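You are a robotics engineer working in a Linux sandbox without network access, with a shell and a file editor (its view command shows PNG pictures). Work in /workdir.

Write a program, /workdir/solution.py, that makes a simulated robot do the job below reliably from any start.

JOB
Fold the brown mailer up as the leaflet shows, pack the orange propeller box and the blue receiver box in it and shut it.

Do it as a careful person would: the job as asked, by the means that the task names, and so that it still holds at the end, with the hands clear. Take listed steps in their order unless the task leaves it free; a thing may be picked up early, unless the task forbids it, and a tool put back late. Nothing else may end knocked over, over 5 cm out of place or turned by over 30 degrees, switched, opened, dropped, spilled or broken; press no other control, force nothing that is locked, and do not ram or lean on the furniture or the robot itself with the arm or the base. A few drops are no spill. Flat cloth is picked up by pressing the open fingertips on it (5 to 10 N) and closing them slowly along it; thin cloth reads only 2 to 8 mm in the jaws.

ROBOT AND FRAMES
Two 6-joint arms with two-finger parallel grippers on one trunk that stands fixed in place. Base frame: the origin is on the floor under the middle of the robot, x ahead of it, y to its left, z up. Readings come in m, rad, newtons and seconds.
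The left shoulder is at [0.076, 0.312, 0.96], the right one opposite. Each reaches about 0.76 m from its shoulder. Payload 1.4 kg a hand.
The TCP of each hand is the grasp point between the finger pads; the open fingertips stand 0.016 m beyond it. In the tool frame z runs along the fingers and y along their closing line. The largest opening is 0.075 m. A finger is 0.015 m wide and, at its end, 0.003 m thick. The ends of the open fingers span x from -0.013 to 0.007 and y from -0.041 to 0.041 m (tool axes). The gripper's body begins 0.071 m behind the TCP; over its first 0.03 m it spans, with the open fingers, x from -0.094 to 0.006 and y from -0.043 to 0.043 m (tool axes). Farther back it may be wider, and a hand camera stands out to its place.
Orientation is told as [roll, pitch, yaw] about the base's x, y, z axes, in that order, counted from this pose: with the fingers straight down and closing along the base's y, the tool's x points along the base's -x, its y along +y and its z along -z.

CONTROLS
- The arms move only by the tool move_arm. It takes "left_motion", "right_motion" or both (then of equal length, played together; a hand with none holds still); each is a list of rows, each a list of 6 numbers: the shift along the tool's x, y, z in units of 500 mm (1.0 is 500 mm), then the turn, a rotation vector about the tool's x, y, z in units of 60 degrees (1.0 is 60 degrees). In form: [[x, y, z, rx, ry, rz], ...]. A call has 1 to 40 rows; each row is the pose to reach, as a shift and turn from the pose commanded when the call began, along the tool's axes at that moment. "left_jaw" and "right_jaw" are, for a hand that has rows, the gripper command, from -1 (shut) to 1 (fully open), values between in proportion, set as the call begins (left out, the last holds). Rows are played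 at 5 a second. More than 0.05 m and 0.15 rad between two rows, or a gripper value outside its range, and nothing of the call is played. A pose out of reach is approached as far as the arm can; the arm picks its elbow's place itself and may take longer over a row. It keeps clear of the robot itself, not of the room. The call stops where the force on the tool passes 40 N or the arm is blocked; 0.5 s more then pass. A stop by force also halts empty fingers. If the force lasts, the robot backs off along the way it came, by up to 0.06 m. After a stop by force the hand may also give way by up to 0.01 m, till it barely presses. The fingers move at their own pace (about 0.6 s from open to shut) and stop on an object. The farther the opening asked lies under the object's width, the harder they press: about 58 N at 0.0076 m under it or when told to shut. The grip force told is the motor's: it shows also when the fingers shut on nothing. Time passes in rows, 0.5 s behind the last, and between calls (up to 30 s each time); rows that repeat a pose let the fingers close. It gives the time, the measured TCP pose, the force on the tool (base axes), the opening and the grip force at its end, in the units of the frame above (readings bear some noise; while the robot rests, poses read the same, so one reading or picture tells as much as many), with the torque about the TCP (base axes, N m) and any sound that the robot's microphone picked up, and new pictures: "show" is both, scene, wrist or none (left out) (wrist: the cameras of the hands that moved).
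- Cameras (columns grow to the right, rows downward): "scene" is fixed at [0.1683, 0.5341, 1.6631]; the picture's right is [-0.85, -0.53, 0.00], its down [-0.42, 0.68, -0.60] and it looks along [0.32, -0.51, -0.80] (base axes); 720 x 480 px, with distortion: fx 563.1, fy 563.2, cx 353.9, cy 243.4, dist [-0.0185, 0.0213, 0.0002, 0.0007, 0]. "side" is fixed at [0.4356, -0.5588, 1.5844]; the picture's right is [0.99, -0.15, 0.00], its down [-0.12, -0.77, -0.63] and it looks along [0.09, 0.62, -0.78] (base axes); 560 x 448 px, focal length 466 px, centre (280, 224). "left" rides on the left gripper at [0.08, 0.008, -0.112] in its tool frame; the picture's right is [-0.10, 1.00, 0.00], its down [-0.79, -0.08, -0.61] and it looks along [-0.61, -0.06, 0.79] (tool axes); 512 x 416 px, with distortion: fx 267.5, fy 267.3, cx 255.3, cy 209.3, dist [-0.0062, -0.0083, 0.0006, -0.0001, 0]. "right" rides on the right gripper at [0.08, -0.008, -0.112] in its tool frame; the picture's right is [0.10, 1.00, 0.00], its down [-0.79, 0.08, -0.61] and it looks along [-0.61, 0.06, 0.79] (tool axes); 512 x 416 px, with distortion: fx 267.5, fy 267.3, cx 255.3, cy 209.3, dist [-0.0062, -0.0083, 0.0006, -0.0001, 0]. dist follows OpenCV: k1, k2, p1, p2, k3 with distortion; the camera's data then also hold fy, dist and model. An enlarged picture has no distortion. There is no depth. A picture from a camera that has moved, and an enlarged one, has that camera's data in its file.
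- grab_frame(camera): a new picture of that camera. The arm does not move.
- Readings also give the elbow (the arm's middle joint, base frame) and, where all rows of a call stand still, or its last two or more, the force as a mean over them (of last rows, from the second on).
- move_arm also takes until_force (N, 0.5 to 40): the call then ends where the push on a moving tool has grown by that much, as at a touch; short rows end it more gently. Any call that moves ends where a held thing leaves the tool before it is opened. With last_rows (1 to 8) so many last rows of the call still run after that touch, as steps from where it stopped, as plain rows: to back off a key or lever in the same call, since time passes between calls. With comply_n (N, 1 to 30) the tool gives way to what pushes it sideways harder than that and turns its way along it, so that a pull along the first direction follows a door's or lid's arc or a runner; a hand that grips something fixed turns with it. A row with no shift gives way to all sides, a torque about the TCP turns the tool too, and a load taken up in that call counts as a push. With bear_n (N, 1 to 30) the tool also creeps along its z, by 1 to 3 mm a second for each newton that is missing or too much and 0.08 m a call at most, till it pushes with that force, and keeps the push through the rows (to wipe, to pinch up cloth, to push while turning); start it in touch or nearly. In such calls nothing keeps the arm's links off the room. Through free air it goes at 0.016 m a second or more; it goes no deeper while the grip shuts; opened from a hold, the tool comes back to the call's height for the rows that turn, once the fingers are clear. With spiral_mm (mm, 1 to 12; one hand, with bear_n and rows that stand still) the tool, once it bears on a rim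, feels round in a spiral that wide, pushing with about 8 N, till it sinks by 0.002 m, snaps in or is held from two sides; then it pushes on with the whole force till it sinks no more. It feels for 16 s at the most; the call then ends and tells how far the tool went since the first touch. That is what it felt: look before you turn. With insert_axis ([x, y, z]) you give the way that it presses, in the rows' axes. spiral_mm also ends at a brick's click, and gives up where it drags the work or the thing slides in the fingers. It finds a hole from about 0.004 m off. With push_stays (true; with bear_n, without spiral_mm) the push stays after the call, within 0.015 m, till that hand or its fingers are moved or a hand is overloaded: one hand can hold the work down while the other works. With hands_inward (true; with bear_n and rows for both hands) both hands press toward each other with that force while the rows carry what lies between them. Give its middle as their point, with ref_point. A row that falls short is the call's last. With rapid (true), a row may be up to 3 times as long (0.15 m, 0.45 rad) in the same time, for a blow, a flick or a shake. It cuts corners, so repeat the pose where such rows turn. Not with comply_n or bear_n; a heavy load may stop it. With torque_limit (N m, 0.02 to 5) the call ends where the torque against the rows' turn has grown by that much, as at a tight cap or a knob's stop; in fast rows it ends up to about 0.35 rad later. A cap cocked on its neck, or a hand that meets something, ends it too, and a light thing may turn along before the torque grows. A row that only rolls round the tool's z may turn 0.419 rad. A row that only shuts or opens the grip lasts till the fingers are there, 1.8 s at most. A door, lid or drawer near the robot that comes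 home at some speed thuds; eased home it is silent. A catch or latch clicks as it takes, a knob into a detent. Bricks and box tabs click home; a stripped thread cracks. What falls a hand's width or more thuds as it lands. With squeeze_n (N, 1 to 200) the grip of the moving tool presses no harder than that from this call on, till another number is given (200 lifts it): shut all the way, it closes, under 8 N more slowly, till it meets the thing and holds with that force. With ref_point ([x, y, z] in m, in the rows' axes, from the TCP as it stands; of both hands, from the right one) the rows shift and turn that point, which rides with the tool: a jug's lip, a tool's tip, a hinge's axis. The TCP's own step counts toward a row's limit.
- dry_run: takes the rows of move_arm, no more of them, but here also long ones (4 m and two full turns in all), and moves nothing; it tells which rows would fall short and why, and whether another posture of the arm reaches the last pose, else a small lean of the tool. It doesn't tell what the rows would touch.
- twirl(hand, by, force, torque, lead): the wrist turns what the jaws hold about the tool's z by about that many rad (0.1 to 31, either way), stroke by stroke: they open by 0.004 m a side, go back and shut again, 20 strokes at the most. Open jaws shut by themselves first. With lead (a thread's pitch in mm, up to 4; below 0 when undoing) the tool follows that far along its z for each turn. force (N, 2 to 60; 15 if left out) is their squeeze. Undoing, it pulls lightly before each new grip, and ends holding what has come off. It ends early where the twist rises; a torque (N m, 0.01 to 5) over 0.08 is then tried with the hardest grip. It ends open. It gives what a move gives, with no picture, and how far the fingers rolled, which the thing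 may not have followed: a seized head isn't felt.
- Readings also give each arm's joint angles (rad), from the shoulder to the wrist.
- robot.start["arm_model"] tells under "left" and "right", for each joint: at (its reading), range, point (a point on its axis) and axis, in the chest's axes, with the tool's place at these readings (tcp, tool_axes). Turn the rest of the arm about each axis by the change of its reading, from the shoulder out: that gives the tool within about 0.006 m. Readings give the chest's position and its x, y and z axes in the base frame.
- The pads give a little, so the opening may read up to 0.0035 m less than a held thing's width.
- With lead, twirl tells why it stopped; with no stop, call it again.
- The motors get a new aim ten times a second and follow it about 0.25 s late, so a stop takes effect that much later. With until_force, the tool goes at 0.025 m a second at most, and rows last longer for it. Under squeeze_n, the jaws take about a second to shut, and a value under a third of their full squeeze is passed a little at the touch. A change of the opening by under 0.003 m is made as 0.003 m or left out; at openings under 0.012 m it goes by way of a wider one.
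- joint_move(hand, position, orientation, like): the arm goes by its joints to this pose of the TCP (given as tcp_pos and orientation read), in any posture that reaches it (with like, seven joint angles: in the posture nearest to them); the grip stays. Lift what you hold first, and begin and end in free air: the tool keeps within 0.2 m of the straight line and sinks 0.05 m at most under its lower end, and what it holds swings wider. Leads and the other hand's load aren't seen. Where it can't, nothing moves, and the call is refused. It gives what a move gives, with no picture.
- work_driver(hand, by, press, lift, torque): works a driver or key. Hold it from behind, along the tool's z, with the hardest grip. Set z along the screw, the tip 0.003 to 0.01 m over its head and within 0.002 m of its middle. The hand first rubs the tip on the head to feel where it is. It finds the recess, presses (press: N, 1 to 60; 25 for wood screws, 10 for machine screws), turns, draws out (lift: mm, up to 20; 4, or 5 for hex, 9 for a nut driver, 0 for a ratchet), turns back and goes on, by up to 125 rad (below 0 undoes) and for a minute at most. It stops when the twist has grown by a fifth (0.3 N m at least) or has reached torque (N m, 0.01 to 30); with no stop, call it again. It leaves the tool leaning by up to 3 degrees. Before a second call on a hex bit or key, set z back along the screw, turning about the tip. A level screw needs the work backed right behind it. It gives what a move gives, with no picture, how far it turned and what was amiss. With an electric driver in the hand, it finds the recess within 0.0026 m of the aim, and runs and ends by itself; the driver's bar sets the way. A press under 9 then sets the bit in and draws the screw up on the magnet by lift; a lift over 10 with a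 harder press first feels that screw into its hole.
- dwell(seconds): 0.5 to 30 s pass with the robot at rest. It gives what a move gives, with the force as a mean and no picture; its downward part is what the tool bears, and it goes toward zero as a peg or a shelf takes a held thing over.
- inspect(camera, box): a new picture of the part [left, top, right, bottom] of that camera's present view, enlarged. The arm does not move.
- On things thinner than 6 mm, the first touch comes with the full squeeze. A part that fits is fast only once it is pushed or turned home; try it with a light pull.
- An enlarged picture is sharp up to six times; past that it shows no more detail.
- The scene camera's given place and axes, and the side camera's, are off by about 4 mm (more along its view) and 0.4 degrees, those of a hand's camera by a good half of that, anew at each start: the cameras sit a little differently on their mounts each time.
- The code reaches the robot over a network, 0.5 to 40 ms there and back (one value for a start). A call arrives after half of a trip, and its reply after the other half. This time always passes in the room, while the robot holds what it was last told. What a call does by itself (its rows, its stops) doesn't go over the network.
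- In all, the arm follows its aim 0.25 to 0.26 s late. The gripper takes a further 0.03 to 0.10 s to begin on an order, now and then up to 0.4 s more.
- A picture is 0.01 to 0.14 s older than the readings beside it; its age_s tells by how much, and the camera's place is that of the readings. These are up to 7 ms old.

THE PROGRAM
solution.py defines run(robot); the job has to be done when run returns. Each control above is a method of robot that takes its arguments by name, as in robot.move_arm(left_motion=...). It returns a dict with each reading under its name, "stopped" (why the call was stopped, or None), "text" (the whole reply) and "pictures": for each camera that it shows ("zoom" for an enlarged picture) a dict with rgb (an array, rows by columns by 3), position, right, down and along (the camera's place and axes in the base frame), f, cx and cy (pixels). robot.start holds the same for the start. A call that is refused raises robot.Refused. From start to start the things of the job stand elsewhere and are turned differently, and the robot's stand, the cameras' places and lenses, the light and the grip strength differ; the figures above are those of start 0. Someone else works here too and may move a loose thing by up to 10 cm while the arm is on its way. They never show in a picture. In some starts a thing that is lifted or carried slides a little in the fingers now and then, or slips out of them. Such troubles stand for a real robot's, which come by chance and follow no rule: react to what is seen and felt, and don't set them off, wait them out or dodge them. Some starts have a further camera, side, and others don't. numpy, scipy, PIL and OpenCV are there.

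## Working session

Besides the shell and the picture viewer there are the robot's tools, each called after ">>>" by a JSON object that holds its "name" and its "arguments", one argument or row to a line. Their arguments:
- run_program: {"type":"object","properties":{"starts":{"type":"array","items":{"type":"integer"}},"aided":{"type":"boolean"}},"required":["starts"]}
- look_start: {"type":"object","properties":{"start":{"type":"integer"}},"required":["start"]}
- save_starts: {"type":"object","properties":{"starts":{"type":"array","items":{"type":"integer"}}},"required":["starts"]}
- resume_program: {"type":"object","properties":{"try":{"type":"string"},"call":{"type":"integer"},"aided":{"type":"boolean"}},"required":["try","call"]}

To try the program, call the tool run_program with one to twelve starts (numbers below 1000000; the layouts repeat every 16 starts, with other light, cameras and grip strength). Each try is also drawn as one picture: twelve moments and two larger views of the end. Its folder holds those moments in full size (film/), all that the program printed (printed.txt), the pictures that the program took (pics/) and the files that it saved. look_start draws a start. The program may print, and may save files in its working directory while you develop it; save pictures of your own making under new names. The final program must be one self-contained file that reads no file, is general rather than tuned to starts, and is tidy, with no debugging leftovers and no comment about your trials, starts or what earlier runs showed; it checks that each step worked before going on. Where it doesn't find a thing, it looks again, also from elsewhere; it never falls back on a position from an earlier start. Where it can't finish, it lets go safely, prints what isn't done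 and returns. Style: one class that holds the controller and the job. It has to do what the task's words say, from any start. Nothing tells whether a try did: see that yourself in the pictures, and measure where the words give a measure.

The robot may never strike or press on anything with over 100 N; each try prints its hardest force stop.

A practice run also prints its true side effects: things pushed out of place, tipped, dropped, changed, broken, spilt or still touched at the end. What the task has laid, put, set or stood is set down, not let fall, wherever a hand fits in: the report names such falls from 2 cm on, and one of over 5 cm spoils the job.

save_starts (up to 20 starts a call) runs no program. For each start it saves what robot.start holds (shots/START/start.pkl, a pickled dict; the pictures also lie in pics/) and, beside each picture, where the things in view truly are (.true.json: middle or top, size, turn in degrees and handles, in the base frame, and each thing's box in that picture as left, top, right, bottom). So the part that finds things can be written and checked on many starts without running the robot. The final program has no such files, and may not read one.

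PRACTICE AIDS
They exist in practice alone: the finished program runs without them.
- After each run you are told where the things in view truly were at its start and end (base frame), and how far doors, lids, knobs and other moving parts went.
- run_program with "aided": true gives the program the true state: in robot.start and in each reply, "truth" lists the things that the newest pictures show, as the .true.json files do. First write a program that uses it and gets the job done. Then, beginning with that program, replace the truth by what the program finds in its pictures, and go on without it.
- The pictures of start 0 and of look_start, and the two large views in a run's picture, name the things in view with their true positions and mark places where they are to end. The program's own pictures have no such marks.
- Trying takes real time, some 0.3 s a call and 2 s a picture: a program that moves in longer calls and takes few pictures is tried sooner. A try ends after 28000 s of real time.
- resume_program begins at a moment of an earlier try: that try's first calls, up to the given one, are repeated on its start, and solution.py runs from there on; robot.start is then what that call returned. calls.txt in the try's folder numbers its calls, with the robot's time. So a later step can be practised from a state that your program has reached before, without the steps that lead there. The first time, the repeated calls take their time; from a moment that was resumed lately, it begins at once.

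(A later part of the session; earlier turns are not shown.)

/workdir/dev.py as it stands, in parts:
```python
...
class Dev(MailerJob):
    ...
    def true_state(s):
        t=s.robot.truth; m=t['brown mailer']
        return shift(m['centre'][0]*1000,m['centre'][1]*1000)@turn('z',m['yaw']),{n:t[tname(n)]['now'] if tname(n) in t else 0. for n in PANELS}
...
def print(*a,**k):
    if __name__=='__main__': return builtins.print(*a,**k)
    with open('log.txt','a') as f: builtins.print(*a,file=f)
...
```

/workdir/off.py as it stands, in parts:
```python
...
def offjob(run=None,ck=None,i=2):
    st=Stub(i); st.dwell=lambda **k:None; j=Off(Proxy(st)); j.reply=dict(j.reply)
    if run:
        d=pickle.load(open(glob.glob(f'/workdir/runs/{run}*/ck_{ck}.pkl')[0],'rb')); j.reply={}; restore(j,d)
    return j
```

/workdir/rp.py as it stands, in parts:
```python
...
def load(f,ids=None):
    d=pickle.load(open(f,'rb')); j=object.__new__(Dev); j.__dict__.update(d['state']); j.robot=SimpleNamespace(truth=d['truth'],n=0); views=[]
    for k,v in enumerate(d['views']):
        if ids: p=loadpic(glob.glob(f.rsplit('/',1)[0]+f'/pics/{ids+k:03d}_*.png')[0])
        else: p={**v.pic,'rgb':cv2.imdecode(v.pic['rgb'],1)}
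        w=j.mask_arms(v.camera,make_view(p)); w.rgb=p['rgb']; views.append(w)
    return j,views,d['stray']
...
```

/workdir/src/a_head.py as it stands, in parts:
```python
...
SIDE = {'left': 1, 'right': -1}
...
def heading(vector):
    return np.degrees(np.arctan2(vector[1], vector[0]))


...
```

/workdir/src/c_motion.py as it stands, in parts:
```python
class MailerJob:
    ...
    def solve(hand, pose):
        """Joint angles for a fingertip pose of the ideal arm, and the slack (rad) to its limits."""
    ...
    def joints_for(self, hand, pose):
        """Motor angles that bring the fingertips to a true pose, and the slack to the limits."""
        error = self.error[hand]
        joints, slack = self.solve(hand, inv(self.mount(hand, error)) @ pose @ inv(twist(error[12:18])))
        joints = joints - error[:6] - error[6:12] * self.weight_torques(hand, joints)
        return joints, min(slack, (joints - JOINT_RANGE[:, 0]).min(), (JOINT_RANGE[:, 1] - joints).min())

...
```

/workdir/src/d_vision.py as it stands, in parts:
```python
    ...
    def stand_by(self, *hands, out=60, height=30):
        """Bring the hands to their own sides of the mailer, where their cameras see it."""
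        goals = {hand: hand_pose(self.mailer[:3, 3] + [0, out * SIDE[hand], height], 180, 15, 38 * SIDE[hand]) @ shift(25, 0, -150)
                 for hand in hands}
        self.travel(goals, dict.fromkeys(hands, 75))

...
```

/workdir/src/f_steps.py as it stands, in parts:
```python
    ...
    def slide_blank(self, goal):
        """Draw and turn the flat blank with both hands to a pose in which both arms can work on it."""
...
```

```bash
cd /workdir && cat src/y_job.py src/z_run.py; cat mk.py; cat x.py x1.py; cat lg.sh; cat ed.py
```

```text
    # ---------------------------------------------------------------- the job

    @staticmethod
    def until(done, trouble, tries=3):
        """Count the tries of a step until its check holds."""
        for attempt in range(tries):
            if done():
                return
            yield attempt
        if not done():
            raise RuntimeError(trouble)

    def prepare(self):
        """Calibrate, and choose the blank's places: crosswise for front and back wall, then with the lid to the far side."""
        for _ in range(3):
            self.find_blank()
            if self.calibrate():
                break
        else:
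            raise RuntimeError('the cameras and the arms do not agree')
        middle = np.clip(self.mat[:, 1].mean(), -90, 55)
        lid_side = np.sign(middle + 15 * self.mailer[0, 0])
        place = shift(np.clip(self.mat[0, 0] + 130, 350, 415), lid_side * max(lid_side * middle - 76, -38))
        self.crosswise = place @ turn('z', 90 - 90 * lid_side)
        self.bench = shift(max(405, self.mat[0, 0] + 55), middle) @ turn('z', -90)
        self.shutting = shift(400, np.clip(middle, -75, -30)) @ turn('z', -93)

    def clear_way(self):
        """Move the boxes aside where they lie within the flat blank's reach."""
        def clearance(name, pose):
            return card.query(apply(pose, BOX_SHEETS[name].points[BOX_SHEETS[name].rows[0]])[:, :2])[0].min()

        def out_of_the_way(name):
            self.locate(name)
            return clearance(name, self.box[name]) > 18

        def merit(spot):
            beside = min(130, np.linalg.norm(spot - self.box[other]))
            outlying = max(0, spot[0, 3] - 520) + max(0, abs(spot[1, 3] - self.mat[:, 1].mean()) - 295)
            return min(42, clearance(name, spot)) + beside / 2 - outlying / 6 - np.linalg.norm(spot - self.box[name]) / 40

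        places = [*self.places_toward(self.crosswise, [0, 48, 0], 0.999, 12), self.bench]
        card = KDTree(np.vstack([apply(place, points) for place in places for points in (BLANK.points, [[0, 290, 0]])])[:, :2])
        spots = [shift(x, y) for x in np.arange(max(310, self.mat[0, 0] + 45), min(590, self.mat[1, 0] - 40), 15)
                 for y in np.arange(self.mat[0, 1], self.mat[1, 1], 12)]
        self.locate('blue')
        for name, other in zip(BOXES, reversed(BOXES)):
            for _ in self.until(lambda: out_of_the_way(name), f'the {name} box is in the way', 5):
                self.fetch(name, max(spots, key=merit), range(0, 360, 90 if name == 'blue' else 180), (15, 5, 28, 38))
        self.watch(*SIDE)

    def lift_edge(self, panel, attempt=0):
        """Loosen a flap until a fingertip can get behind its edge; with each attempt that takes more."""
        hand = self.hand_at(panel)
        along, length, lean, swing, out = {'front': (-25, 57.2, 15, 24, 90), 'tuck': (0, 52.8, 15, 24, 190)}.get(
            panel, (15 * SIDE[hand], 56.1, 20, 30, 130))
        for _ in range(4):
            if self.outline()[list(FLAT).index(panel)][:, 2].max() > 7 + 4 * attempt:
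                return
            self.loosen(panel, along, length, lean, swing)
            self.watch(hand, out=out)

    def raise_front(self):
        for attempt in self.until(lambda: self.fold['front'] > 70, 'the front wall is not up', 4):
            if not attempt or not self.placed(self.crosswise, 2.5):
                self.slide_blank(self.crosswise)
            self.lift_edge('front', attempt)
            self.fold_front()
            self.watch(*SIDE)

    def raise_back(self):
        for attempt in self.until(lambda: self.fold['back'] > 68, 'the back wall is not up', 4):
            self.steer(self.crosswise, 2)
            self.watch(self.hand_at('back'), out=190)
            self.lift_edge('tuck', attempt)
            self.fold_back()
            self.watch(*SIDE, out=100, height=50)

    def fold_ears(self):
        self.steer(self.bench)
        for hand in SIDE:
            self.lift_edge(hand + ' inner')
        for hand in SIDE:
            for wall in ('back', 'front'):
                for _ in self.until(lambda: self.fold[f'{hand} {wall} ear'] > 72, f'the {hand} {wall} ear is not in'):
                    self.hold_floor(OTHER[hand], -20)
                    self.fold_ear(hand, wall, 146)
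                    self.watch(hand)

    def raise_sides(self):
        self.steer(self.bench, 3)
        for hand in ('right', 'left'):
            for attempt in self.until(lambda: self.fold[hand + ' top'] > 22 < self.fold[hand + ' outer'], f'the {hand} side wall is not up'):
                self.hold_floor(OTHER[hand])
                self.lift_edge(hand + ' inner', attempt)
                self.raise_side(hand)
                self.watch(hand, out=100)

    def roll_sides(self):
        self.steer(self.bench, 3.5)
        for hand in SIDE:
            for _ in self.until(lambda: self.fold[hand + ' top'] + self.fold[hand + ' inner'] > 165, f'the {hand} wall is not locked', 4):
                self.hold_floor(OTHER[hand])
                for wall in ('front', 'back'):
                    if self.fold[wall] < 83:
                        self.square_wall(hand, wall)
                        self.watch(hand, out=100)
                self.roll_side(hand)
                self.watch(hand, out=100)
        for panel in set(self.doubt) - {'lid', 'tuck', 'left wing', 'right wing'}:
            self.fold[panel] = self.otherwise[panel] = 90.0
            del self.doubt[panel]

    def packed(self, name):
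        """Whether a camera sees a good part of the box's top within the mailer's walls."""
        views = self.paint(self.watch(*SIDE), name)
        inside = apply(self.mailer, np.mgrid[-78:79:2, -48:49:2, 18:19].reshape(3, -1).T)
        self.note('packed', name, [4 * np.sum(sample(view.colour * view.free, project(view, inside)) > 0.5) / BOXES[name][:2].prod() for view in views])
        return max(4 * np.sum(sample(view.colour * view.free, project(view, inside)) > 0.5) for view in views) > 0.25 * BOXES[name][:2].prod()

    def pack(self):
        for name, y, *manner in (('orange', 6, (0, 180), (15, 5, 28, 36)), ('blue', -20, (-90,), (21, 15, 26), 12)):
            for _ in self.until(lambda: self.packed(name), f'the {name} box is not packed', 6):
                self.steer(self.bench, 3)
                self.locate(name)
                hand = self.fetch(name, self.mailer @ shift(0, y, CARD), *manner)
                if hand and name == 'orange':
                    self.push_back(hand)

    def fold_wings(self):
        for hand in ('right', 'left'):
            for _ in self.until(lambda: self.fold[hand + ' wing'] > 80, f'the {hand} wing is not in'):
                self.steer(self.shutting, 1 if hand == 'right' else 2.5)
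                self.stand_by(hand, out=90, height=60)
                self.hold_lid(OTHER[hand])
                self.fold_wing(hand, 149)
                self.free_lid(OTHER[hand])
                self.watch(*SIDE, out=90, height=60)

    def fold_tuck(self):
        for _ in self.until(lambda: self.fold['tuck'] > 48, 'the tuck flap is not folded'):
            self.steer(self.shutting, 2.5)
            self.stand_by('left', out=90, height=60)
            self.hold_lid('right')
            self.bend_tuck('right')
            self.free_lid('right')
            self.watch(*SIDE, out=90, height=60)

    def shut(self):
        for _ in self.until(lambda: self.fold['lid'] > 68, 'the tuck flap is not in'):
            self.steer(self.shutting, 1.3)
            self.stand_by('right', out=130, height=60)
            self.hold('left', self.beside('left', [74, -48, 57], 14, 47), 11)
            self.bow_tuck('right')
            if self.fold['tuck'] > 82 and 20 < self.fingertip_on('right', 'tuck') < 54:
                self.wedge_tuck('right')
            self.rise('left', 25)
            self.stand_by('left', out=130, height=60)
            self.sight_lid('right', self.fold['lid'], self.fold['tuck'] + 10, 9)
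            for lid in (48, 71):
                if self.fold['tuck'] > 102:
                    self.swing_lid('right', lid)
            if self.fold['lid'] > 62:
                self.lay_lid('right')
            else:
                self.let_go()
                self.expect('lid', 0.6 * self.fold['lid'], 12)
                self.expect('tuck', 62, 12)
            self.watch(*SIDE)
        for _ in range(3):
            self.press_lid('right')
            self.watch(*SIDE)
            if self.fold['lid'] > 87:
                return
        raise RuntimeError('the lid does not stay shut')

    def recover(self):
        """Find the mailer anew, whatever has become of it."""
        self.doubt = {panel: 20.0 for panel in list(FLAT)[1:] if self.fold[panel] != 90}
        for _ in self.vantages():
            with suppress(InterruptedError):
                self.look(*SIDE, stray=20)
                return self.watch(*SIDE, out=120, height=50)
        raise RuntimeError('the mailer is not to be seen')

    def work_through(self, stage):
        for attempt in range(4):
            try:
                if attempt:
                    self.let_go()
                if attempt and stage != self.prepare:
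                    self.recover()
                return stage()
            except InterruptedError as cause:
                self.note('interrupted', cause)
                trouble = cause
        raise RuntimeError(trouble)

    def run(self):
        stages = {self.prepare: 'finding the mailer', self.clear_way: 'making room', self.raise_front: 'the front wall',
                  self.raise_back: 'the back wall', self.fold_ears: 'the ears', self.raise_sides: 'the outer side walls',
                  self.roll_sides: 'the inner side walls', self.pack: 'packing', self.fold_wings: 'the wings',
                  self.fold_tuck: 'the tuck flap', self.shut: 'shutting the lid'}
        try:
            for stage in list(stages):
                self.work_through(stage)
                del stages[stage]
        except (RuntimeError, self.robot.Refused) as trouble:
            print(f'Stopped, as {trouble}. Not done: {", ".join(stages.values())}.')
            with suppress(InterruptedError, self.robot.Refused):
                self.let_go()
        with suppress(InterruptedError, self.robot.Refused):
            self.park(*SIDE)


def run(robot):
    MailerJob(robot).run()
import sys,glob,base64,zlib,pickle,os,re
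a=sys.argv[1:]
s=''.join(open(f).read() for f in sorted(glob.glob('src/*.py')) if a and not f.endswith('z_run.py') or not a)
if a:
    ck={}
    for run,name in zip(a[1::2],a[2::2]):
        for d in sorted(glob.glob(f'runs/{run}*')):
            if os.path.exists(f'{d}/ck_{name}.pkl'):
                b=open(f'{d}/ck_{name}.pkl','rb').read(); o=pickle.loads(b)
                t=[float(l.split()[1]) for l in open(f'{d}/calls.txt') if l.split()[0]==str(o['_n'])]
                ck[t[0] if t else o['_reply']['time_s']]=base64.b64encode(zlib.compress(b)).decode(); print('try',os.path.basename(d),'call',o['_n'],t)
    s+='\n'+f'CK={ck!r}\n'+open('dev.py').read()+open(a[0]).read()
else:
    s=re.sub(r'(?m)^ *(self\.say\(|self\.note\(|P=\[).*\n','',s)
open('solution.py','w').write(s); compile(s,'s','exec')
def run(robot):
    j=begin(robot); j.VERB=1; j.QUIET=1; stages(j)
def run(robot):
    j=begin(robot); j.VERB=1; j.QUIET=1; j.CAM='side'; stages(j,7,8)
# lg.sh run_startN [from-ck] [to-ck]
for d in /workdir/runs/$1*; do echo "== $(basename $d)"; if [ -n "$2" ] && grep -q "CK $2" $d/log.txt; then sed -n "/CK $2/,/CK ${3:-zzz}/p" $d/log.txt; else sed -n "1,/CK ${3:-zzz}/p" $d/log.txt; fi | sed "s/left /L/g; s/right /R/g; s/'//g" | cut -c1-150; done
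def sub(f,a,b):
    s=open(f).read(); assert s.count(a)==1,(f,a,s.count(a)); open(f,'w').write(s.replace(a,b))
A,B,C,V,F,G,H,Y=('/workdir/src/'+n+'.py' for n in 'a_head b_card c_motion d_vision f_steps g_pack h_shut y_job'.split())
```

```bash
cd /workdir && cat dev.py; cat rp.py; cat bx.py; cat sh.py; cat pics.py; ls runs | tail -15
```

```text
# ---- development harness
import pickle, base64, zlib, time
from scipy.spatial import cKDTree
np.set_printoptions(precision=1,suppress=True,linewidth=200)
class Proxy:
    def __init__(s,r,n=0): s.dry=0; s._r=r; s.n=n; s.start=r.start; s.Refused=r.Refused; s.truth={}; s.note(r.start)
    def note(s,o):
        for t in o.get('truth',[]) if isinstance(o,dict) else []: s.truth[t['name']]=t
    def __getattr__(s,k):
        f=getattr(s._r,k)
        def g(**kw):
            if k=='move_arm' and getattr(s,'dry',0):
                t=s._r.dry_run(**{a:b for a,b in kw.items() if a.endswith('motion')})['text']; s.n+=1
                if 'short' in t and 'no row' not in t.lower(): print('DRY',s.n,'gap',round(s.dry),t[:150])
            s.n+=1; o=f(**kw); s.note(o)
            if k in('inspect','grab_frame'): s.pic=o['pictures']['zoom' if k=='inspect' else kw['camera']]
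            if k=='move_arm':
                if o['stopped']: print('STOP',s.n,o['stopped'][:150])
                elif not o['text'].startswith('time_s'): print('NOTE',s.n,o['text'].split('time_s')[0][:250])
                for w in ('click','thud','crack','sound'):
                    if w in o['text']: i=o['text'].find(w); print('SOUND',s.n,o['text'][max(0,i-30):i+50].replace('\n',' ')); break
            return o
        return g
def _i(v): return ','.join(str(round(float(x))) for x in v)
def tname(n):
    return 'brown mailer '+{'front':'front wall','back':'back wall','tuck':'tuck flap'}.get(n,n).replace('outer','outer wall').replace('inner','inner wall').replace(' top',' wall top').replace('wing','lid wing')
def _box(lo,hi,st):
    g=[np.linspace(a,b,max(2,int(np.ceil((b-a)/st))+1)) for a,b in zip(lo,hi)]
    P=np.stack(np.meshgrid(*g,indexing='ij'),-1).reshape(-1,3); return P[((P==lo)|(P==hi)).any(1)]
def _cyl(a,b,r,st):
    a,b=np.array(a,float),np.array(b,float); d=b-a; L=np.linalg.norm(d); d/=L
    u=np.cross(d,[.3,.5,.81]); u/=np.linalg.norm(u); v=np.cross(d,u); t=np.linspace(0,2*np.pi,int(2*np.pi*r/st)+1)[:-1]
    ring=np.outer(np.cos(t),u)+np.outer(np.sin(t),v)
    return np.vstack([a+d*s+ring*r for s in np.linspace(0,L,int(L/st)+2)]+[a+ring[::2]*r/2,b+ring[::2]*r/2,[a,b]])
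def _fing():
    P=[]
    for d in np.r_[0,3,7,np.arange(12,85,6)]:
        x0=np.interp(d,[0,16,40,58,68,72,90],[-8,-20,-40,-60,-90,-95,-95]); x1=np.interp(d,[0,30],[4.5,6]); t=np.interp(d,[0,30,75,90],[3,9.5,25,25])
        for x in np.linspace(x0,x1,int((x1-x0)/7)+2):
            tt=3+(t-3)*np.clip((x-x0)/(-20-x0+1e-9),.45,1) if x<-20 else t
            P+=[(x,0,-d),(x,tt,-d)]+([(x,tt/2,-d)] if tt>10 and x in(x0,x1) else [])
    return np.array(P)
_F=_fing()
_B={sg:np.vstack([_box([-94,-43,-101],[6,43,-87],10),_cyl([-48,0,-101],[-48,0,-206],30,11),_box([-104,-15,-128],[-80,15,-91],10),_box([-15,-6+8*sg,-135],[66,6+8*sg,-123],12),_box([66,-13+8*sg,-146],[97,13+8*sg,-115],10)]) for sg in(1,-1)}
def cloud(j,h,T,w,arm=True):
    P=apply(T,np.vstack([_F+[0,w/2,0],(_F+[0,w/2,0])*[1,-1,1],_B[SIDE[h]]]))
    if not arm: return P
    S,E,G,W,_=j.links(h,j.solve(h,T)[0]); y=S[:3,1]; A=lambda F,*p:apply(F,p)
    return np.vstack([P,_cyl(A(G,25,0,-74),A(G,90,0,-74),33,14),_cyl(A(G,35,0,-44),G[:3,3],30,16),_cyl(G[:3,3]-y*42,G[:3,3]+y*42,36,16),_cyl(G[:3,3],A(E,-60,0,0),36,20),_cyl(E[:3,3]-y*50,E[:3,3]+y*50,50,22)])
PANELS={n:(a,b,c,np.c_[o,np.zeros(len(o))]) for n,(a,b,c,o) in mailer_panels().items()}
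def pframes(ang):
    T={}
    for n,(par,c,a,_) in PANELS.items():
        H=turn('z',a)@shift(c); T[n]=shift(z=.75) if par is None else T[par]@H@turn('y',-ang.get(n,0))@inv(H)
    return T
def polydist(P,poly):
    a=poly[:,:2]; b=np.roll(a,-1,0); d=b-a; v=P[:,None,:2]-a
    t=np.clip((v*d).sum(-1)/(d*d).sum(-1),0,1); e=np.linalg.norm(v-t[...,None]*d,axis=-1).min(1)
    cr=((a[:,1]>P[:,None,1])!=(b[:,1]>P[:,None,1]))&(v[...,0]<v[...,1]*d[:,0]/(d[:,1]+1e-12))
    return np.hypot(np.where(cr.sum(1)%2,0,e),P[:,2])
def shelfgap(P):
    e=np.stack([P[:,0]-172,P[:,2]-155],1); return (np.linalg.norm(np.maximum(e,0),axis=1)+np.minimum(e.max(1),0)).min()
def cardgap(j,P,ang,lim=12):
    T=pframes(ang); g={n:polydist(apply(inv(j.mailer@T[n]),P),PANELS[n][3]).min() for n in PANELS}
    return {n:round(float(v)) for n,v in g.items() if v<lim}
class Dev(MailerJob):
    AIDED=True; CHECK=True
    def play(s,paths,jaws=None,**o):
        if s.CHECK:
            n=max(map(len,paths.values())); w={h:(jaws or {}).get(h,s.opening(h)) for h in SIDE}; lo=dict(gap=999,shelf=999,slack=9)
            for i in sorted({*range(0,n,3),n-1}):
                T={h:paths[h][min(i,len(paths[h])-1)] if h in paths else s.aim[h] for h in SIDE}
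                P={h:cloud(s,h,T[h],w[h]) for h in SIDE}
                lo['gap']=min(lo['gap'],cKDTree(P['left']).query(P['right'][::2],distance_upper_bound=60)[0].min())
                for h in paths: lo['shelf']=min(lo['shelf'],shelfgap(P[h])); lo['slack']=min(lo['slack'],s.joints_for(h,T[h])[1])
            s.robot.dry=lo['gap']<45 and lo['gap']
            if lo['gap']<12 or lo['shelf']<3 or lo['slack']<.02: print('WARN',s.robot.n+1,list(paths),{k:round(float(v),2) for k,v in lo.items()})
        r=MailerJob.play(s,paths,jaws,**o)
        for h in paths:
            e=s.tip(h)[:3,3]-s.aim[h][:3,3]
            if np.linalg.norm(e)>20 and len(paths[h])>1 and paths[h][-1] is paths[h][-2]: print('FAR',s.robot.n,h,e,np.round(s.reply[h+'_force']))
        return r
    def usecal(s,st):
        for h in SIDE:
            c=CAL[st,h]; tool=shift(z=-16)@twist(np.r_[np.array(c['tp'])*1000,c['tr']])@shift(z=16)
            s.error[h]=np.r_[c['off'],c['sag'],untwist(tool),np.array(c['bp'])*1000,c['br']]; s.aim[h]=s.true_pose(h,s.command[h])
    def zoom(s,p=(0,0,30),half=150,cam=None):
        cam=cam or getattr(s,'CAM','scene'); pics=s.__dict__.setdefault('_pics',{})
        if cam not in pics: pics[cam]={k:v for k,v in s.robot.grab_frame(camera=cam)['pictures'][cam].items() if k!='rgb'}
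        c=pics[cam]; d=(apply(s.mailer,p)+[0,0,740])/1000-c['position']; z=d@c['along']; u,v=c['f']*(d@c['right'])/z+c['cx'],c['f']*(d@c['down'])/z+c['cy']; r=c['f']*half/1000/z
        W,H=(720,480) if cam=='scene' else (560,448)
        return s.robot.inspect(camera=cam,box=[int(max(0,u-r)),int(max(0,v-r)),int(min(W,u+r)),int(min(H,v+r))])
    def true_state(s):
        t=s.robot.truth; m=t['brown mailer']
        return shift(m['centre'][0]*1000,m['centre'][1]*1000)@turn('z',m['yaw']),{n:t[tname(n)]['now'] if tname(n) in t else 0. for n in PANELS}
    def true_boxes(s):
        for n,k in (('orange','orange propeller box'),('blue','blue receiver box')):
            t=s.robot.truth[k]; s.box[n]=shift(t['centre'][0]*1000,t['centre'][1]*1000,t['foot_top_z'][0]*1000-740)@turn('z',t['yaw'])
    def boxes(s):
        keep=dict(s.box); s.true_boxes(); M=s.true_state()[0]
        print({n:(_i((inv(M)@b)[:3,3]),round(heading((inv(M)@b)[:,0]))) for n,b in s.box.items()}); s.box=keep
    def cheat(s,*a,**k):
        s.zoom(*a,**k); s.mailer,s.fold=s.true_state()
    def say(s,tag,hands='',parts=(),pic=None):
        if not getattr(s,'VERB',0): return
        if pic is not None: s.zoom(*pic)
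        out=[s.robot.n,tag]
        for h in SIDE:
            if h[0] in hands:
                p=s.local_tip(h)[:3,3]; out+=[h[0],_i(p),'e',_i(p-(inv(s.mailer)@s.aim[h])[:3,3]),'F',_i(s.mailer[:3,:3].T@s.reply[h+'_force']),'w',round(s.opening(h))]
        if parts and 'brown mailer' in s.robot.truth:
            M,f=s.true_state(); D=inv(s.mailer)@M; out+=['|',_i([f[n] for n in parts]),'|',_i([*D[:2,3],heading(D[:,0]),s.robot.truth['brown mailer']['tilt']])]
        for n,k in (('orange','orange propeller box'),('blue','blue receiver box')):
            if str(tag).endswith(n) and k in s.robot.truth: t=s.robot.truth[k]; out+=['box',_i(apply(inv(s.tip('left' if hands=='l' else 'right')),np.array(t['centre'])*1000-[0,0,740])),'tilt',t.get('tilt')]
        print(*out)
    def check(s,name):
        d={k:v for k,v in s.__dict__.items() if k not in('robot','reply','start','fixed')}; d['_fixed']={c:_strip(v) for c,v in s.fixed.items()}; d['_shape']={c:v.free.shape for c,v in s.fixed.items()}; d['_n']=s.robot.n; d['_reply']={k:v for k,v in s.reply.items() if k not in('pictures','truth','text')}; d['_truth']=s.robot.truth
        pickle.dump(d,open(f'ck_{name}.pkl','wb')); print('CK',name,s.robot.n,'t',s.reply['time_s'])
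def begin(robot,cls=None):
    if not CK: return (cls or Dev)(Proxy(robot))
    j=object.__new__(cls or Dev); j.robot=Proxy(robot); j.reply=robot.dwell(seconds=.5); restore(j,pickle.loads(zlib.decompress(base64.b64decode(CK[min(CK,key=lambda t:abs(t+.6-j.reply['time_s']))])))); j.robot.n+=1; return j
def restore(j,d):
    j.robot.n=d.pop('_n'); j.robot.truth=d.pop('_truth'); j.fixed=d.pop('_fixed'); last=d.pop('_reply')
    if 'left_tcp_pos' not in j.reply: j.reply=last
    for c,sh in d.pop('_shape').items(): j.fixed[c].light=j.fixed[c].free=np.ones(sh,np.float32)
    j.__dict__.update(d)
def _strip(v): return SimpleNamespace(**{k:x for k,x in v.__dict__.items() if k in('camera','given','pose','focal','centre','call','pic')})
def _see(s,*a):
    v=MailerJob.see(s,*a); v.call=s.robot.n; p=s.robot.pic; v.pic={**p,'rgb':cv2.imencode('.jpg',p['rgb'],[cv2.IMWRITE_JPEG_QUALITY,94,cv2.IMWRITE_JPEG_SAMPLING_FACTOR,cv2.IMWRITE_JPEG_SAMPLING_FACTOR_444])[1]}; return v
def _note(s,kind,*a):
    t=s.robot.truth
    if kind=='box':
        name,score,found=a; k={'orange':'orange propeller box','blue':'blue receiver box'}[name]; o=[]
        if k in t: o=[s.box[name][:2,3]-np.array(t[k]['centre'][:2])*1000,round(wrap(heading(s.box[name][:,0])-t[k]['yaw'],180))]
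        print(s.robot.n,'box',name,'%.2f %.2f'%(score,found),*o)
    if kind=='interrupted': print(s.robot.n,'INTERRUPTED',a[0],[f'{f.name}:{f.lineno}' for f in traceback.extract_tb(a[0].__traceback__)][1:6])
    if kind=='packed': print(s.robot.n,'packed',a[0],_i(np.array(a[1])*100))
    if kind=='sight': s.__dict__.setdefault('_q',[]).append(f'{a[0].camera[:2]}{a[1]*100:.0f}')
    if kind=='cal':
        print('sights',len(s._q),'worst',sorted(s._q,key=lambda q:q[2:])[:3]); s._q=[]
        pickle.dump(dict(sights=[(_strip(v),p,w) for v,p,w in a[0]],apexes=a[1],mailer=s.mailer,mat=s.mat,seat=s.seat,skew=s.skew,truth=t),open('cal_%d.pkl'%s.robot.n,'wb'))
    if kind=='look':
        views,stray,fit=a; found,pose,fold=fit.found,fit.pose,fit.fold; o=[]
        d={k:v for k,v in s.__dict__.items() if k not in('robot','fixed')}; d['reply']={k:v for k,v in s.reply.items() if k not in('pictures','truth','text')}
        pickle.dump(dict(state=d,views=[_strip(v) for v in views],stray=stray,truth=t),open('look_%d.pkl'%s.robot.n,'wb'))
        if 'brown mailer' in t:
            M,f=s.true_state(); D=inv(M)@pose; e={n:round(fold[n]-f[n]) for n in f if abs(fold[n]-f[n])>(8 if 'ear' in n else 5)}
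            o=[D[:2,3],round(heading(D[:,0])),e or '']
        if np.hypot(*fit.values[:2])>9 and stray<10 or abs(fit.values[2])>3.5 and stray<10: print(s.robot.n,'moved',_i(fit.values[:3]),[f.name for f in traceback.extract_stack()[-5:-2]])
        if not getattr(s,'QUIET',0) or found<.4 or stray==45 or o and (o[2] or np.abs(o[0]-s.__dict__.setdefault('_off',o[0])).max()>3): print(s.robot.n,'look',''.join(v.camera[1] for v in views),'%.2f'%found,*o)
Dev.see=_see; Dev.note=_note
STAGES=['prepare','clear_way','raise_front','raise_back','fold_ears','raise_sides','roll_sides','pack','fold_wings','fold_tuck','shut']
import builtins,traceback
def print(*a,**k):
    if __name__=='__main__': return builtins.print(*a,**k)
    with open('log.txt','a') as f: builtins.print(*a,file=f)
def stages(j,first=0,last=11):
    s=None
    try:
        for s in STAGES[first:last]:
            j.work_through(getattr(j,s)); j.check(s)
            if s in STAGES[7:10]: j.boxes()
        if last==11: j.park(*SIDE)
        builtins.print('OK')
    except RuntimeError as e: print('UNFINISHED',e); builtins.print('UNFINISHED',s,e)
    except Exception: print(traceback.format_exc()); builtins.print('CRASH',s,traceback.format_exc()[-300:])
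    print({n.replace('left ','L').replace('right ','R'):round(v) for n,v in j.true_state()[1].items() if abs(v)>2})
exec(open('off.py').read())
from util import loadpic,sheet as csheet
import time,json
def looks(run): return sorted(glob.glob(f'runs/{run}*/look_*.pkl'),key=lambda f:(f.split('/')[1],int(f.split('_')[-1][:-4])))
def load(f,ids=None):
    d=pickle.load(open(f,'rb')); j=object.__new__(Dev); j.__dict__.update(d['state']); j.robot=SimpleNamespace(truth=d['truth'],n=0); views=[]
    for k,v in enumerate(d['views']):
        if ids: p=loadpic(glob.glob(f.rsplit('/',1)[0]+f'/pics/{ids+k:03d}_*.png')[0])
        else: p={**v.pic,'rgb':cv2.imdecode(v.pic['rgb'],1)}
        w=j.mask_arms(v.camera,make_view(p)); w.rgb=p['rgb']; views.append(w)
    return j,views,d['stray']
def errs(j,pose,fold,lim=3.5):
    M,f=j.true_state(); D=inv(M)@pose
    return D[:2,3],round(heading(D[:,0])),{n.replace('left ','L').replace('right ','R'):(round(fold[n]),round(f[n])) for n in f if abs(fold[n]-f[n])>lim}
def show(views,pose,fold,sheet=BLANK,px=700,path='v/a.png'):
    ims=[]
    for v in views:
        im=(v.rgb*(.55+.45*v.free[...,None])).astype(np.uint8); c,m,o,w=draw(v,sheet,pose,fold)
        for i in np.nonzero(w>0)[0]: cv2.line(im,*[tuple((c[k]*16).astype(int).tolist()) for k in (i,sheet.following[i])],(255,0,0),1,cv2.LINE_AA,4)
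        ims.append(cv2.resize(im,None,fx=px/max(im.shape),fy=px/max(im.shape),interpolation=cv2.INTER_AREA))
    csheet(ims,min(len(ims),1400//px),path)
exec(open('rp.py').read())
import os,re
def groups(run):
    """yields (name, job, views, true boxes) for the picture sets of locate and fetch"""
    for d in sorted(glob.glob(f'runs/{run}*')):
        if not os.path.exists(d+'/ck_prepare.pkl'): continue
        calls=[l.split() for l in open(d+'/calls.txt')]; shots=[c for c in calls if c[-1] in('grab_frame','inspect')]
        pics=[f for f in sorted(glob.glob(d+'/pics/*.png')) if not os.path.basename(f).startswith('000')]
        if len(pics)!=len(shots): print('mismatch',d,len(pics),len(shots)); continue
        call={int(c[0]):f for c,f in zip(shots,pics)}
        ck=pickle.load(open(d+'/ck_prepare.pkl','rb')); cams=list(ck['skew']); n0=ck['_n']
        truths={int(f.split('_')[-1][:-4]):f for f in glob.glob(d+'/look_*.pkl')}
        lines=re.findall(r'(?m)^(\d+) box (\w+)',open(d+'/log.txt').read()); grips=[int(n) for n in re.findall(r'(?m)^(\d+) gripped',open(d+'/log.txt').read())]
        for n in sorted(call):
            if n<=n0: continue
            full=all(call.get(n-len(cams)+1+k,'').endswith(c+'.png') for k,c in enumerate(cams))
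            single=not full and n-1 not in call and n+1 not in call and any(int(a)==n for a,_ in lines)
            if not(full or single): continue
            before=[k for k in truths if k<n]; after=[k for k in truths if k>n]
            k=max(before,default=n0); moved=[g for g in grips if k<g<n]
            if moved:
                if not after or [g for g in grips if n<g<min(after)] and False: continue
                k=min(after)
            st=pickle.load(open(truths[k],'rb')) if k in truths else None
            j=offjob(); c=dict(ck); j.reply={}; restore(j,pickle.loads(pickle.dumps(ck)))
            if st: j.robot.truth=st['truth']; j.mailer=st['state']['mailer']; j.fold=st['state']['fold']
            j.true_boxes(); true=dict(j.box); P={cam:loadpic(call[n-len(cams)+1+k]) for k,cam in enumerate(cams)} if full else {call[n].split('_')[-1][:-4]:loadpic(call[n])}
            V={c:make_view(p) for c,p in P.items()}
            for h in SIDE:
                j.aim[h]=j.true_pose(h,V[h].given@inv(j.seat[h])) if h in V else j.parked(h); j.reply[h+'_grip_width']=.075
            views=[j.mask_arms(c,v) for c,v in V.items()]
            for v,p in zip(views,P.values()): v.rgb=p['rgb']
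            yield f'{d[5:]}:{n}',j,views,true,([b for a,b in lines if int(a)==n] if single else list(BOXES)),bool(moved)
import sys
from util import *
d=sorted(glob.glob('runs/*'))[-1] if sys.argv[1]=='-' else glob.glob(f'runs/{sys.argv[1]}*')[0]
fs=sorted(glob.glob(d+'/pics/*'+(sys.argv[5] if len(sys.argv)>5 else '')+'*.png')); sel=[fs[i] for i in eval(sys.argv[2])] if sys.argv[2][0]=='[' else eval('fs['+sys.argv[2]+']'); print([os.path.basename(f) for f in sel])
px=int(sys.argv[4]) if len(sys.argv)>4 else 400
ims=[Image.open(f).convert('RGB') for f in sel]; ims=[np.array(i.resize((px,int(px*i.height/i.width)),Image.LANCZOS)) for i in ims]
sheet(ims,int(sys.argv[3]),'v/a.png')
import sys
from util import *
d=glob.glob(f'runs/{sys.argv[1]}*')[0]
sel=[glob.glob(f'{d}/pics/{int(n):03d}_*.png')[0] for n in sys.argv[4:]]
px=int(sys.argv[3])
ims=[Image.open(f).convert('RGB') for f in sel]; ims=[np.array(i.resize((px,int(px*i.height/i.width)),Image.LANCZOS)) for i in ims]
sheet(ims,int(sys.argv[2]),'v/a.png')
085_start16
085_start17
085_start18
085_start19
085_start20
085_start22
086_start16
086_start18
086_start20
086_start21
086_start26
086_start28
086_start29
086_start30
087_start16
```

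```bash
cd /workdir && sh lg.sh 086_start18; sh lg.sh 087
```

```text
== 086_start18
sights 26 worst [ri68, le70, le71]
CK prepare 53 t 104.3
58 box blue 0.53 0.48 [-1.9  1.8] 2
63 box orange 0.62 0.48 [-1.2  2.3] 0
68 box blue 0.54 0.47 [-1.8  1.8] 2
CK clear_way 73 t 129.2
WARN 126 [left, right] {gap: 999.0, shelf: 109.76, slack: -0.02}
WARN 129 [left, right] {gap: 999.0, shelf: 59.91, slack: -0.05}
128 INTERRUPTED the Larm cannot reach [raise_front:1421, slide_blank:866, watch:732, stand_by:729, travel:548]
WARN 129 [left] {gap: 999.0, shelf: 107.97, slack: -0.02}
WARN 130 [left] {gap: 999.0, shelf: 107.97, slack: -0.02}
WARN 133 [left, right] {gap: 999.0, shelf: 100.11, slack: -0.05}
132 INTERRUPTED the Larm cannot reach [recover:1535, vantages:635, travel:548, play:1648, play:427]
WARN 133 [left] {gap: 999.0, shelf: 108.27, slack: -0.01}
WARN 134 [left] {gap: 999.0, shelf: 108.27, slack: -0.01}
WARN 137 [left, right] {gap: 999.0, shelf: 100.11, slack: -0.04}
136 INTERRUPTED the Larm cannot reach [recover:1535, vantages:635, travel:548, play:1648, play:427]
WARN 137 [left] {gap: 999.0, shelf: 108.54, slack: -0.0}
WARN 138 [left] {gap: 999.0, shelf: 108.54, slack: -0.0}
WARN 141 [left, right] {gap: 999.0, shelf: 100.11, slack: -0.03}
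WARN 153 [left, right] {gap: 999.0, shelf: 109.81, slack: -0.02}
WARN 156 [left, right] {gap: 999.0, shelf: 59.91, slack: -0.05}
155 INTERRUPTED the Larm cannot reach [raise_front:1421, slide_blank:866, watch:732, stand_by:729, travel:548]
UNFINISHED the Larm cannot reach
{}
== 087_start16
538 packed orange 0,0,0,0
543 box orange 0.64 0.37 [ 5.2 -0.3] 1
546 box orange 0.74 0.32 [3.6 2.8] 1
549 above orange l -274,135,38 e 0,0,2 F 0,0,1 w 75 box 12,-1,28 tilt 0
551 at orange l -274,134,5 e 0,0,1 F 0,0,1 w 75 box 3,-1,-4 tilt 0
553 gripped orange l -275,134,5 e 0,0,1 F 0,-2,0 w 37 box 3,-2,-6 tilt 0
556 over orange l -1,5,77 e -1,-1,0 F -1,-1,-1 w 37 box -1,-2,-6 tilt 0
558 down orange l 1,5,5 e 1,-1,0 F 0,0,0 w 37 box -1,-2,-6 tilt 0
563 pushed l 0,10,8 e 0,-1,0 F 0,-2,0 w 0
569 packed orange 122,129,50,87
574 packed blue 0,0,0,0
579 box blue 0.49 0.41 [3.5 0.7] 0
582 box blue 0.57 0.24 [1.9 2.6] 1
584 above blue r 342,58,37 e -1,0,1 F 1,-2,0 w 75 box 14,-1,26 tilt 0
586 at blue r 344,59,6 e 1,1,2 F -1,-3,0 w 75 box -5,-25,-27 tilt 90
588 gripped blue r 342,58,5 e -1,0,1 F 0,0,0 w 16 box -4,3,-29 tilt 91
595 packed blue 0,0,0,0
600 box blue 0.46 0.14 [  9.2 -14.9] -32
605 box blue 0.49 0.09 [ 11.5 -18.9] -21
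610 box blue 0.48 0.14 [ 6.6 -8.1] -32
615 box blue 0.41 0.08 [  8.6 -13. ] -32
UNFINISHED the blue box is not to be seen
{front: 89, back: 89, lid: -21, tuck: 7, Lfront ear: 89, Lback ear: 89, Louter: 90, Ltop: 88, Linner: 91, Rfront ear: 89, Rback ear: 89, Router: 90, R
```

```bash
cd /workdir && cat off.py; ls runs/086_start18 | head -40; sed -n '118,135p' runs/086_start18/calls.txt
```

```text
import glob,pickle,sys
exec(''.join(open(f).read() for f in sorted(glob.glob('/workdir/src/*.py')) if not f.endswith('z_run.py'))+"\nCK=''\n"+open('/workdir/dev.py').read())
class Stub:
    Refused=Exception
    def __init__(s,i): s.start=pickle.load(open(f'/workdir/shots/{i}/start.pkl','rb'))
def drawj(j,clouds,ang,c=(0,0,100),half=240,px=400):
    T=pframes(ang); out=[]
    for V in (np.array([[1,0,0],[0,1,0]]),np.array([[1,0,0],[0,0,1]]),np.array([[0,1,0],[0,0,1]])):
        im=np.full((px,px,3),255,np.uint8); f=lambda P:(((P-c)@V.T)*[1,-1]*px/2/half+px/2).astype(np.int32)
        for P,col in zip(clouds,((0,0,255),(255,0,0),(0,160,0))):
            for u in f(apply(inv(j.mailer),P)): cv2.circle(im,tuple(map(int,u)),0,col,-1)
        for n in PANELS: cv2.polylines(im,[f(apply(T[n],PANELS[n][3]))],True,(0,90,150),1,cv2.LINE_AA)
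        out.append(im)
    return np.hstack(out)
def report(j,tag,ang,**hands):
    P={h:cloud(j,h,T,w) for h,(T,w) in hands.items()}
    print(tag,*[f"{h[0]}: slack {j.joints_for(h,hands[h][0])[1]:.2f} shelf {shelfgap(P[h]):.0f} z {P[h][len(_F)*2:,2].min():.0f} {cardgap(j,P[h],ang)}" for h in P],*(['gap',round(cKDTree(P['left']).query(P['right'])[0].min())] if len(P)>1 else []))
    return list(P.values())
class Off(Dev):
    """ideal robot, no physics"""
    def play(s,paths,jaws=None,**o):
        n=max(map(len,paths.values())); w={h:(jaws or {}).get(h,s.opening(h)) for h in SIDE}; lo=dict(gap=999,shelf=999,slack=9); s.robot.n+=1
        for i in sorted({*range(0,n,2),n-1}):
            T={h:paths[h][min(i,len(paths[h])-1)] if h in paths else s.aim[h] for h in SIDE}
            P={h:cloud(s,h,T[h],w[h]) for h in SIDE}
            lo['gap']=min(lo['gap'],cKDTree(P['left']).query(P['right'][::2],distance_upper_bound=40)[0].min())
            for h in paths: lo['shelf']=min(lo['shelf'],shelfgap(P[h])); lo['slack']=min(lo['slack'],s.joints_for(h,T[h])[1])
        if lo['gap']<14 or lo['shelf']<6 or lo['slack']<.04:
            import traceback; print('WARN',[f'{f.name}:{f.lineno}' for f in traceback.extract_stack()[-5:-1]],list(paths),{k:round(float(v),2) for k,v in lo.items()})
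        for h in paths: s.aim[h]=paths[h][-1]; s.reply[h+'_grip_width']=w[h]/1000
        return True
    def tip(s,h): return s.aim[h] if hasattr(s,'aim') else MailerJob.tip(s,h)
    def press(s,*a,**k): return True
    def say(s,*a,**k): pass
    def cheat(s,*a,**k): pass
    def resync(s,h): pass
    def check(s,n): pass
def offjob(run=None,ck=None,i=2):
    st=Stub(i); st.dwell=lambda **k:None; j=Off(Proxy(st)); j.reply=dict(j.reply)
    if run:
        d=pickle.load(open(glob.glob(f'/workdir/runs/{run}*/ck_{ck}.pkl')[0],'rb')); j.reply={}; restore(j,d)
    return j
cal_53.pkl
calls.txt
ck_clear_way.pkl
ck_prepare.pkl
film
film.png
log.txt
look_103.pkl
look_113.pkl
look_123.pkl
look_145.pkl
look_150.pkl
look_73.pkl
look_83.pkl
look_93.pkl
pics
printed.txt
solution.py
118 233.7 s joint_move
119 239.0 s move_arm
120 239.1 s grab_frame
121 239.1 s grab_frame
122 239.1 s inspect
123 239.2 s inspect
124 245.7 s move_arm
125 253.1 s move_arm
126 254.4 s move_arm
127 255.2 s joint_move
128 255.9 s joint_move
129 257.6 s move_arm
130 258.5 s move_arm
131 260.1 s move_arm
132 261.8 s move_arm
133 263.5 s move_arm
134 264.4 s move_arm
135 265.9 s move_arm
```

```bash
cd /workdir && cat > t1.py <<'E'
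exec(open('rp.py').read())
j,views,stray=load('runs/086_start18/look_123.pkl')
print(j.mailer[:3,3],heading(j.mailer[:,0]),j.crosswise[:3,3],heading(j.crosswise[:,0]),j.mat)
o=offjob('086_start18','clear_way'); o.__dict__.update({k:v for k,v in j.__dict__.items() if k not in('robot',)})
def watch(*a,**k):
    for h in SIDE: q,s=o.joints_for(h,o.aim[h]); print(h,o.aim[h][:3,3],np.round(q,2).tolist(),round(s,3))
    o.stand_by(*SIDE); raise SystemExit
o.watch=watch
o.slide_blank(o.crosswise)
E
python t1.py
```

```text
[404. -10.   0.] -179.99999999999997 [404. -10.   0.] 180.0 [[ 274. -428.]
 [ 690.  256.]]
```

```bash
cd /workdir && cat > t1.py <<'E'
exec(open('rp.py').read())
j,views,stray=load('runs/086_start18/look_123.pkl')
M,f=j.true_state(); print(M[:3,3],heading(M[:,0]))
o=offjob('086_start18','clear_way'); o.__dict__.update({k:v for k,v in j.__dict__.items() if k not in('robot',)})
o.mailer=M
sl=o.slide
def slide(tr):
    for h in tr: print(h,tr[h][0],tr[h][-1])
    sl(tr)
o.slide=slide
def watch(*a,**k):
    for h in SIDE: q,s=o.joints_for(h,o.aim[h]); print(h,o.aim[h][:3,3],np.round(q,2).tolist(),round(s,3),o.solve(h,o.aim[h])[1])
    o.stand_by(*SIDE); raise SystemExit
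o.watch=watch
o.slide_blank(o.crosswise)
E
python t1.py; for f in 83 93 103 113 123 145 150; do python - <<E
exec(open('rp.py').read())
d=pickle.load(open('runs/086_start18/look_$f.pkl','rb')); t=d['truth']['brown mailer']; print($f,np.array(t['centre'])*1000,t['yaw'],d['state']['mailer'][:2,3],heading(d['state']['mailer'][:,0]))
E
done
```

```text
[388. -16.   0.] -171.0
left [452.9  85.4   1.5] [484.   80.    1.5]
right [ 477.  -194.3    1.5] [ 464.  -200.     1.5]
WARN ['slide_blank:853', 'slide:9', 'slide:819', 'glide:469'] ['left', 'right'] {'gap': 999.0, 'shelf': 109.8, 'slack': -0.02}
left [497.6  76.8  63. ] [0.55, 1.28, 0.43, 1.38, 1.6, -0.57] -0.023 -0.09224623551389488
right [ 453.4 -203.2   63. ] [0.32, 0.73, 1.47, 0.9, 1.55, -0.72] 0.6 0.5789058027176377
WARN ['slide_blank:866', 'watch:13', 'stand_by:729', 'travel:548'] ['left', 'right'] {'gap': 999.0, 'shelf': 59.91, 'slack': -0.04}
83 [359. -32. 741.] -120.0 [368.3 -25.9] -131.95657789603757
93 [369. -18. 741.] -142.0 [380.  -16.4] -149.9952184855949
103 [373. -13. 741.] -162.0 [404. -10.] 179.99999999999997
113 [381. -14. 741.] -167.0 [404. -10.] -180.0
123 [388. -16. 741.] -171.0 [404. -10.] -179.99999999999997
145 [393. -15. 741.] -173.0 [404. -10.] 180.0
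150 [393. -15. 741.] -173.0 [390.7 -14.4] -173.34470869794782
```

```bash
cd /workdir && ls runs/086_start18/pics | tail -32 | tr '\n' ' '; python sh.py 086_start18 "[-14,-13,-10,-9,-6,-5]" 3 460
```

```text
132_left.json 132_left.png 133_right.json 133_right.png 134_zoom.json 134_zoom.png 135_zoom.json 135_zoom.png 143_left.json 143_left.png 144_right.json 144_right.png 145_zoom.json 145_zoom.png 146_zoom.json 146_zoom.png 168_left.json 168_left.png 169_right.json 169_right.png 170_zoom.json 170_zoom.png 171_zoom.json 171_zoom.png 173_left.json 173_left.png 174_right.json 174_right.png 175_zoom.json 175_zoom.png 176_zoom.json 176_zoom.png ['134_zoom.png', '135_zoom.png', '145_zoom.png', '146_zoom.png', '170_zoom.png', '171_zoom.png']
```

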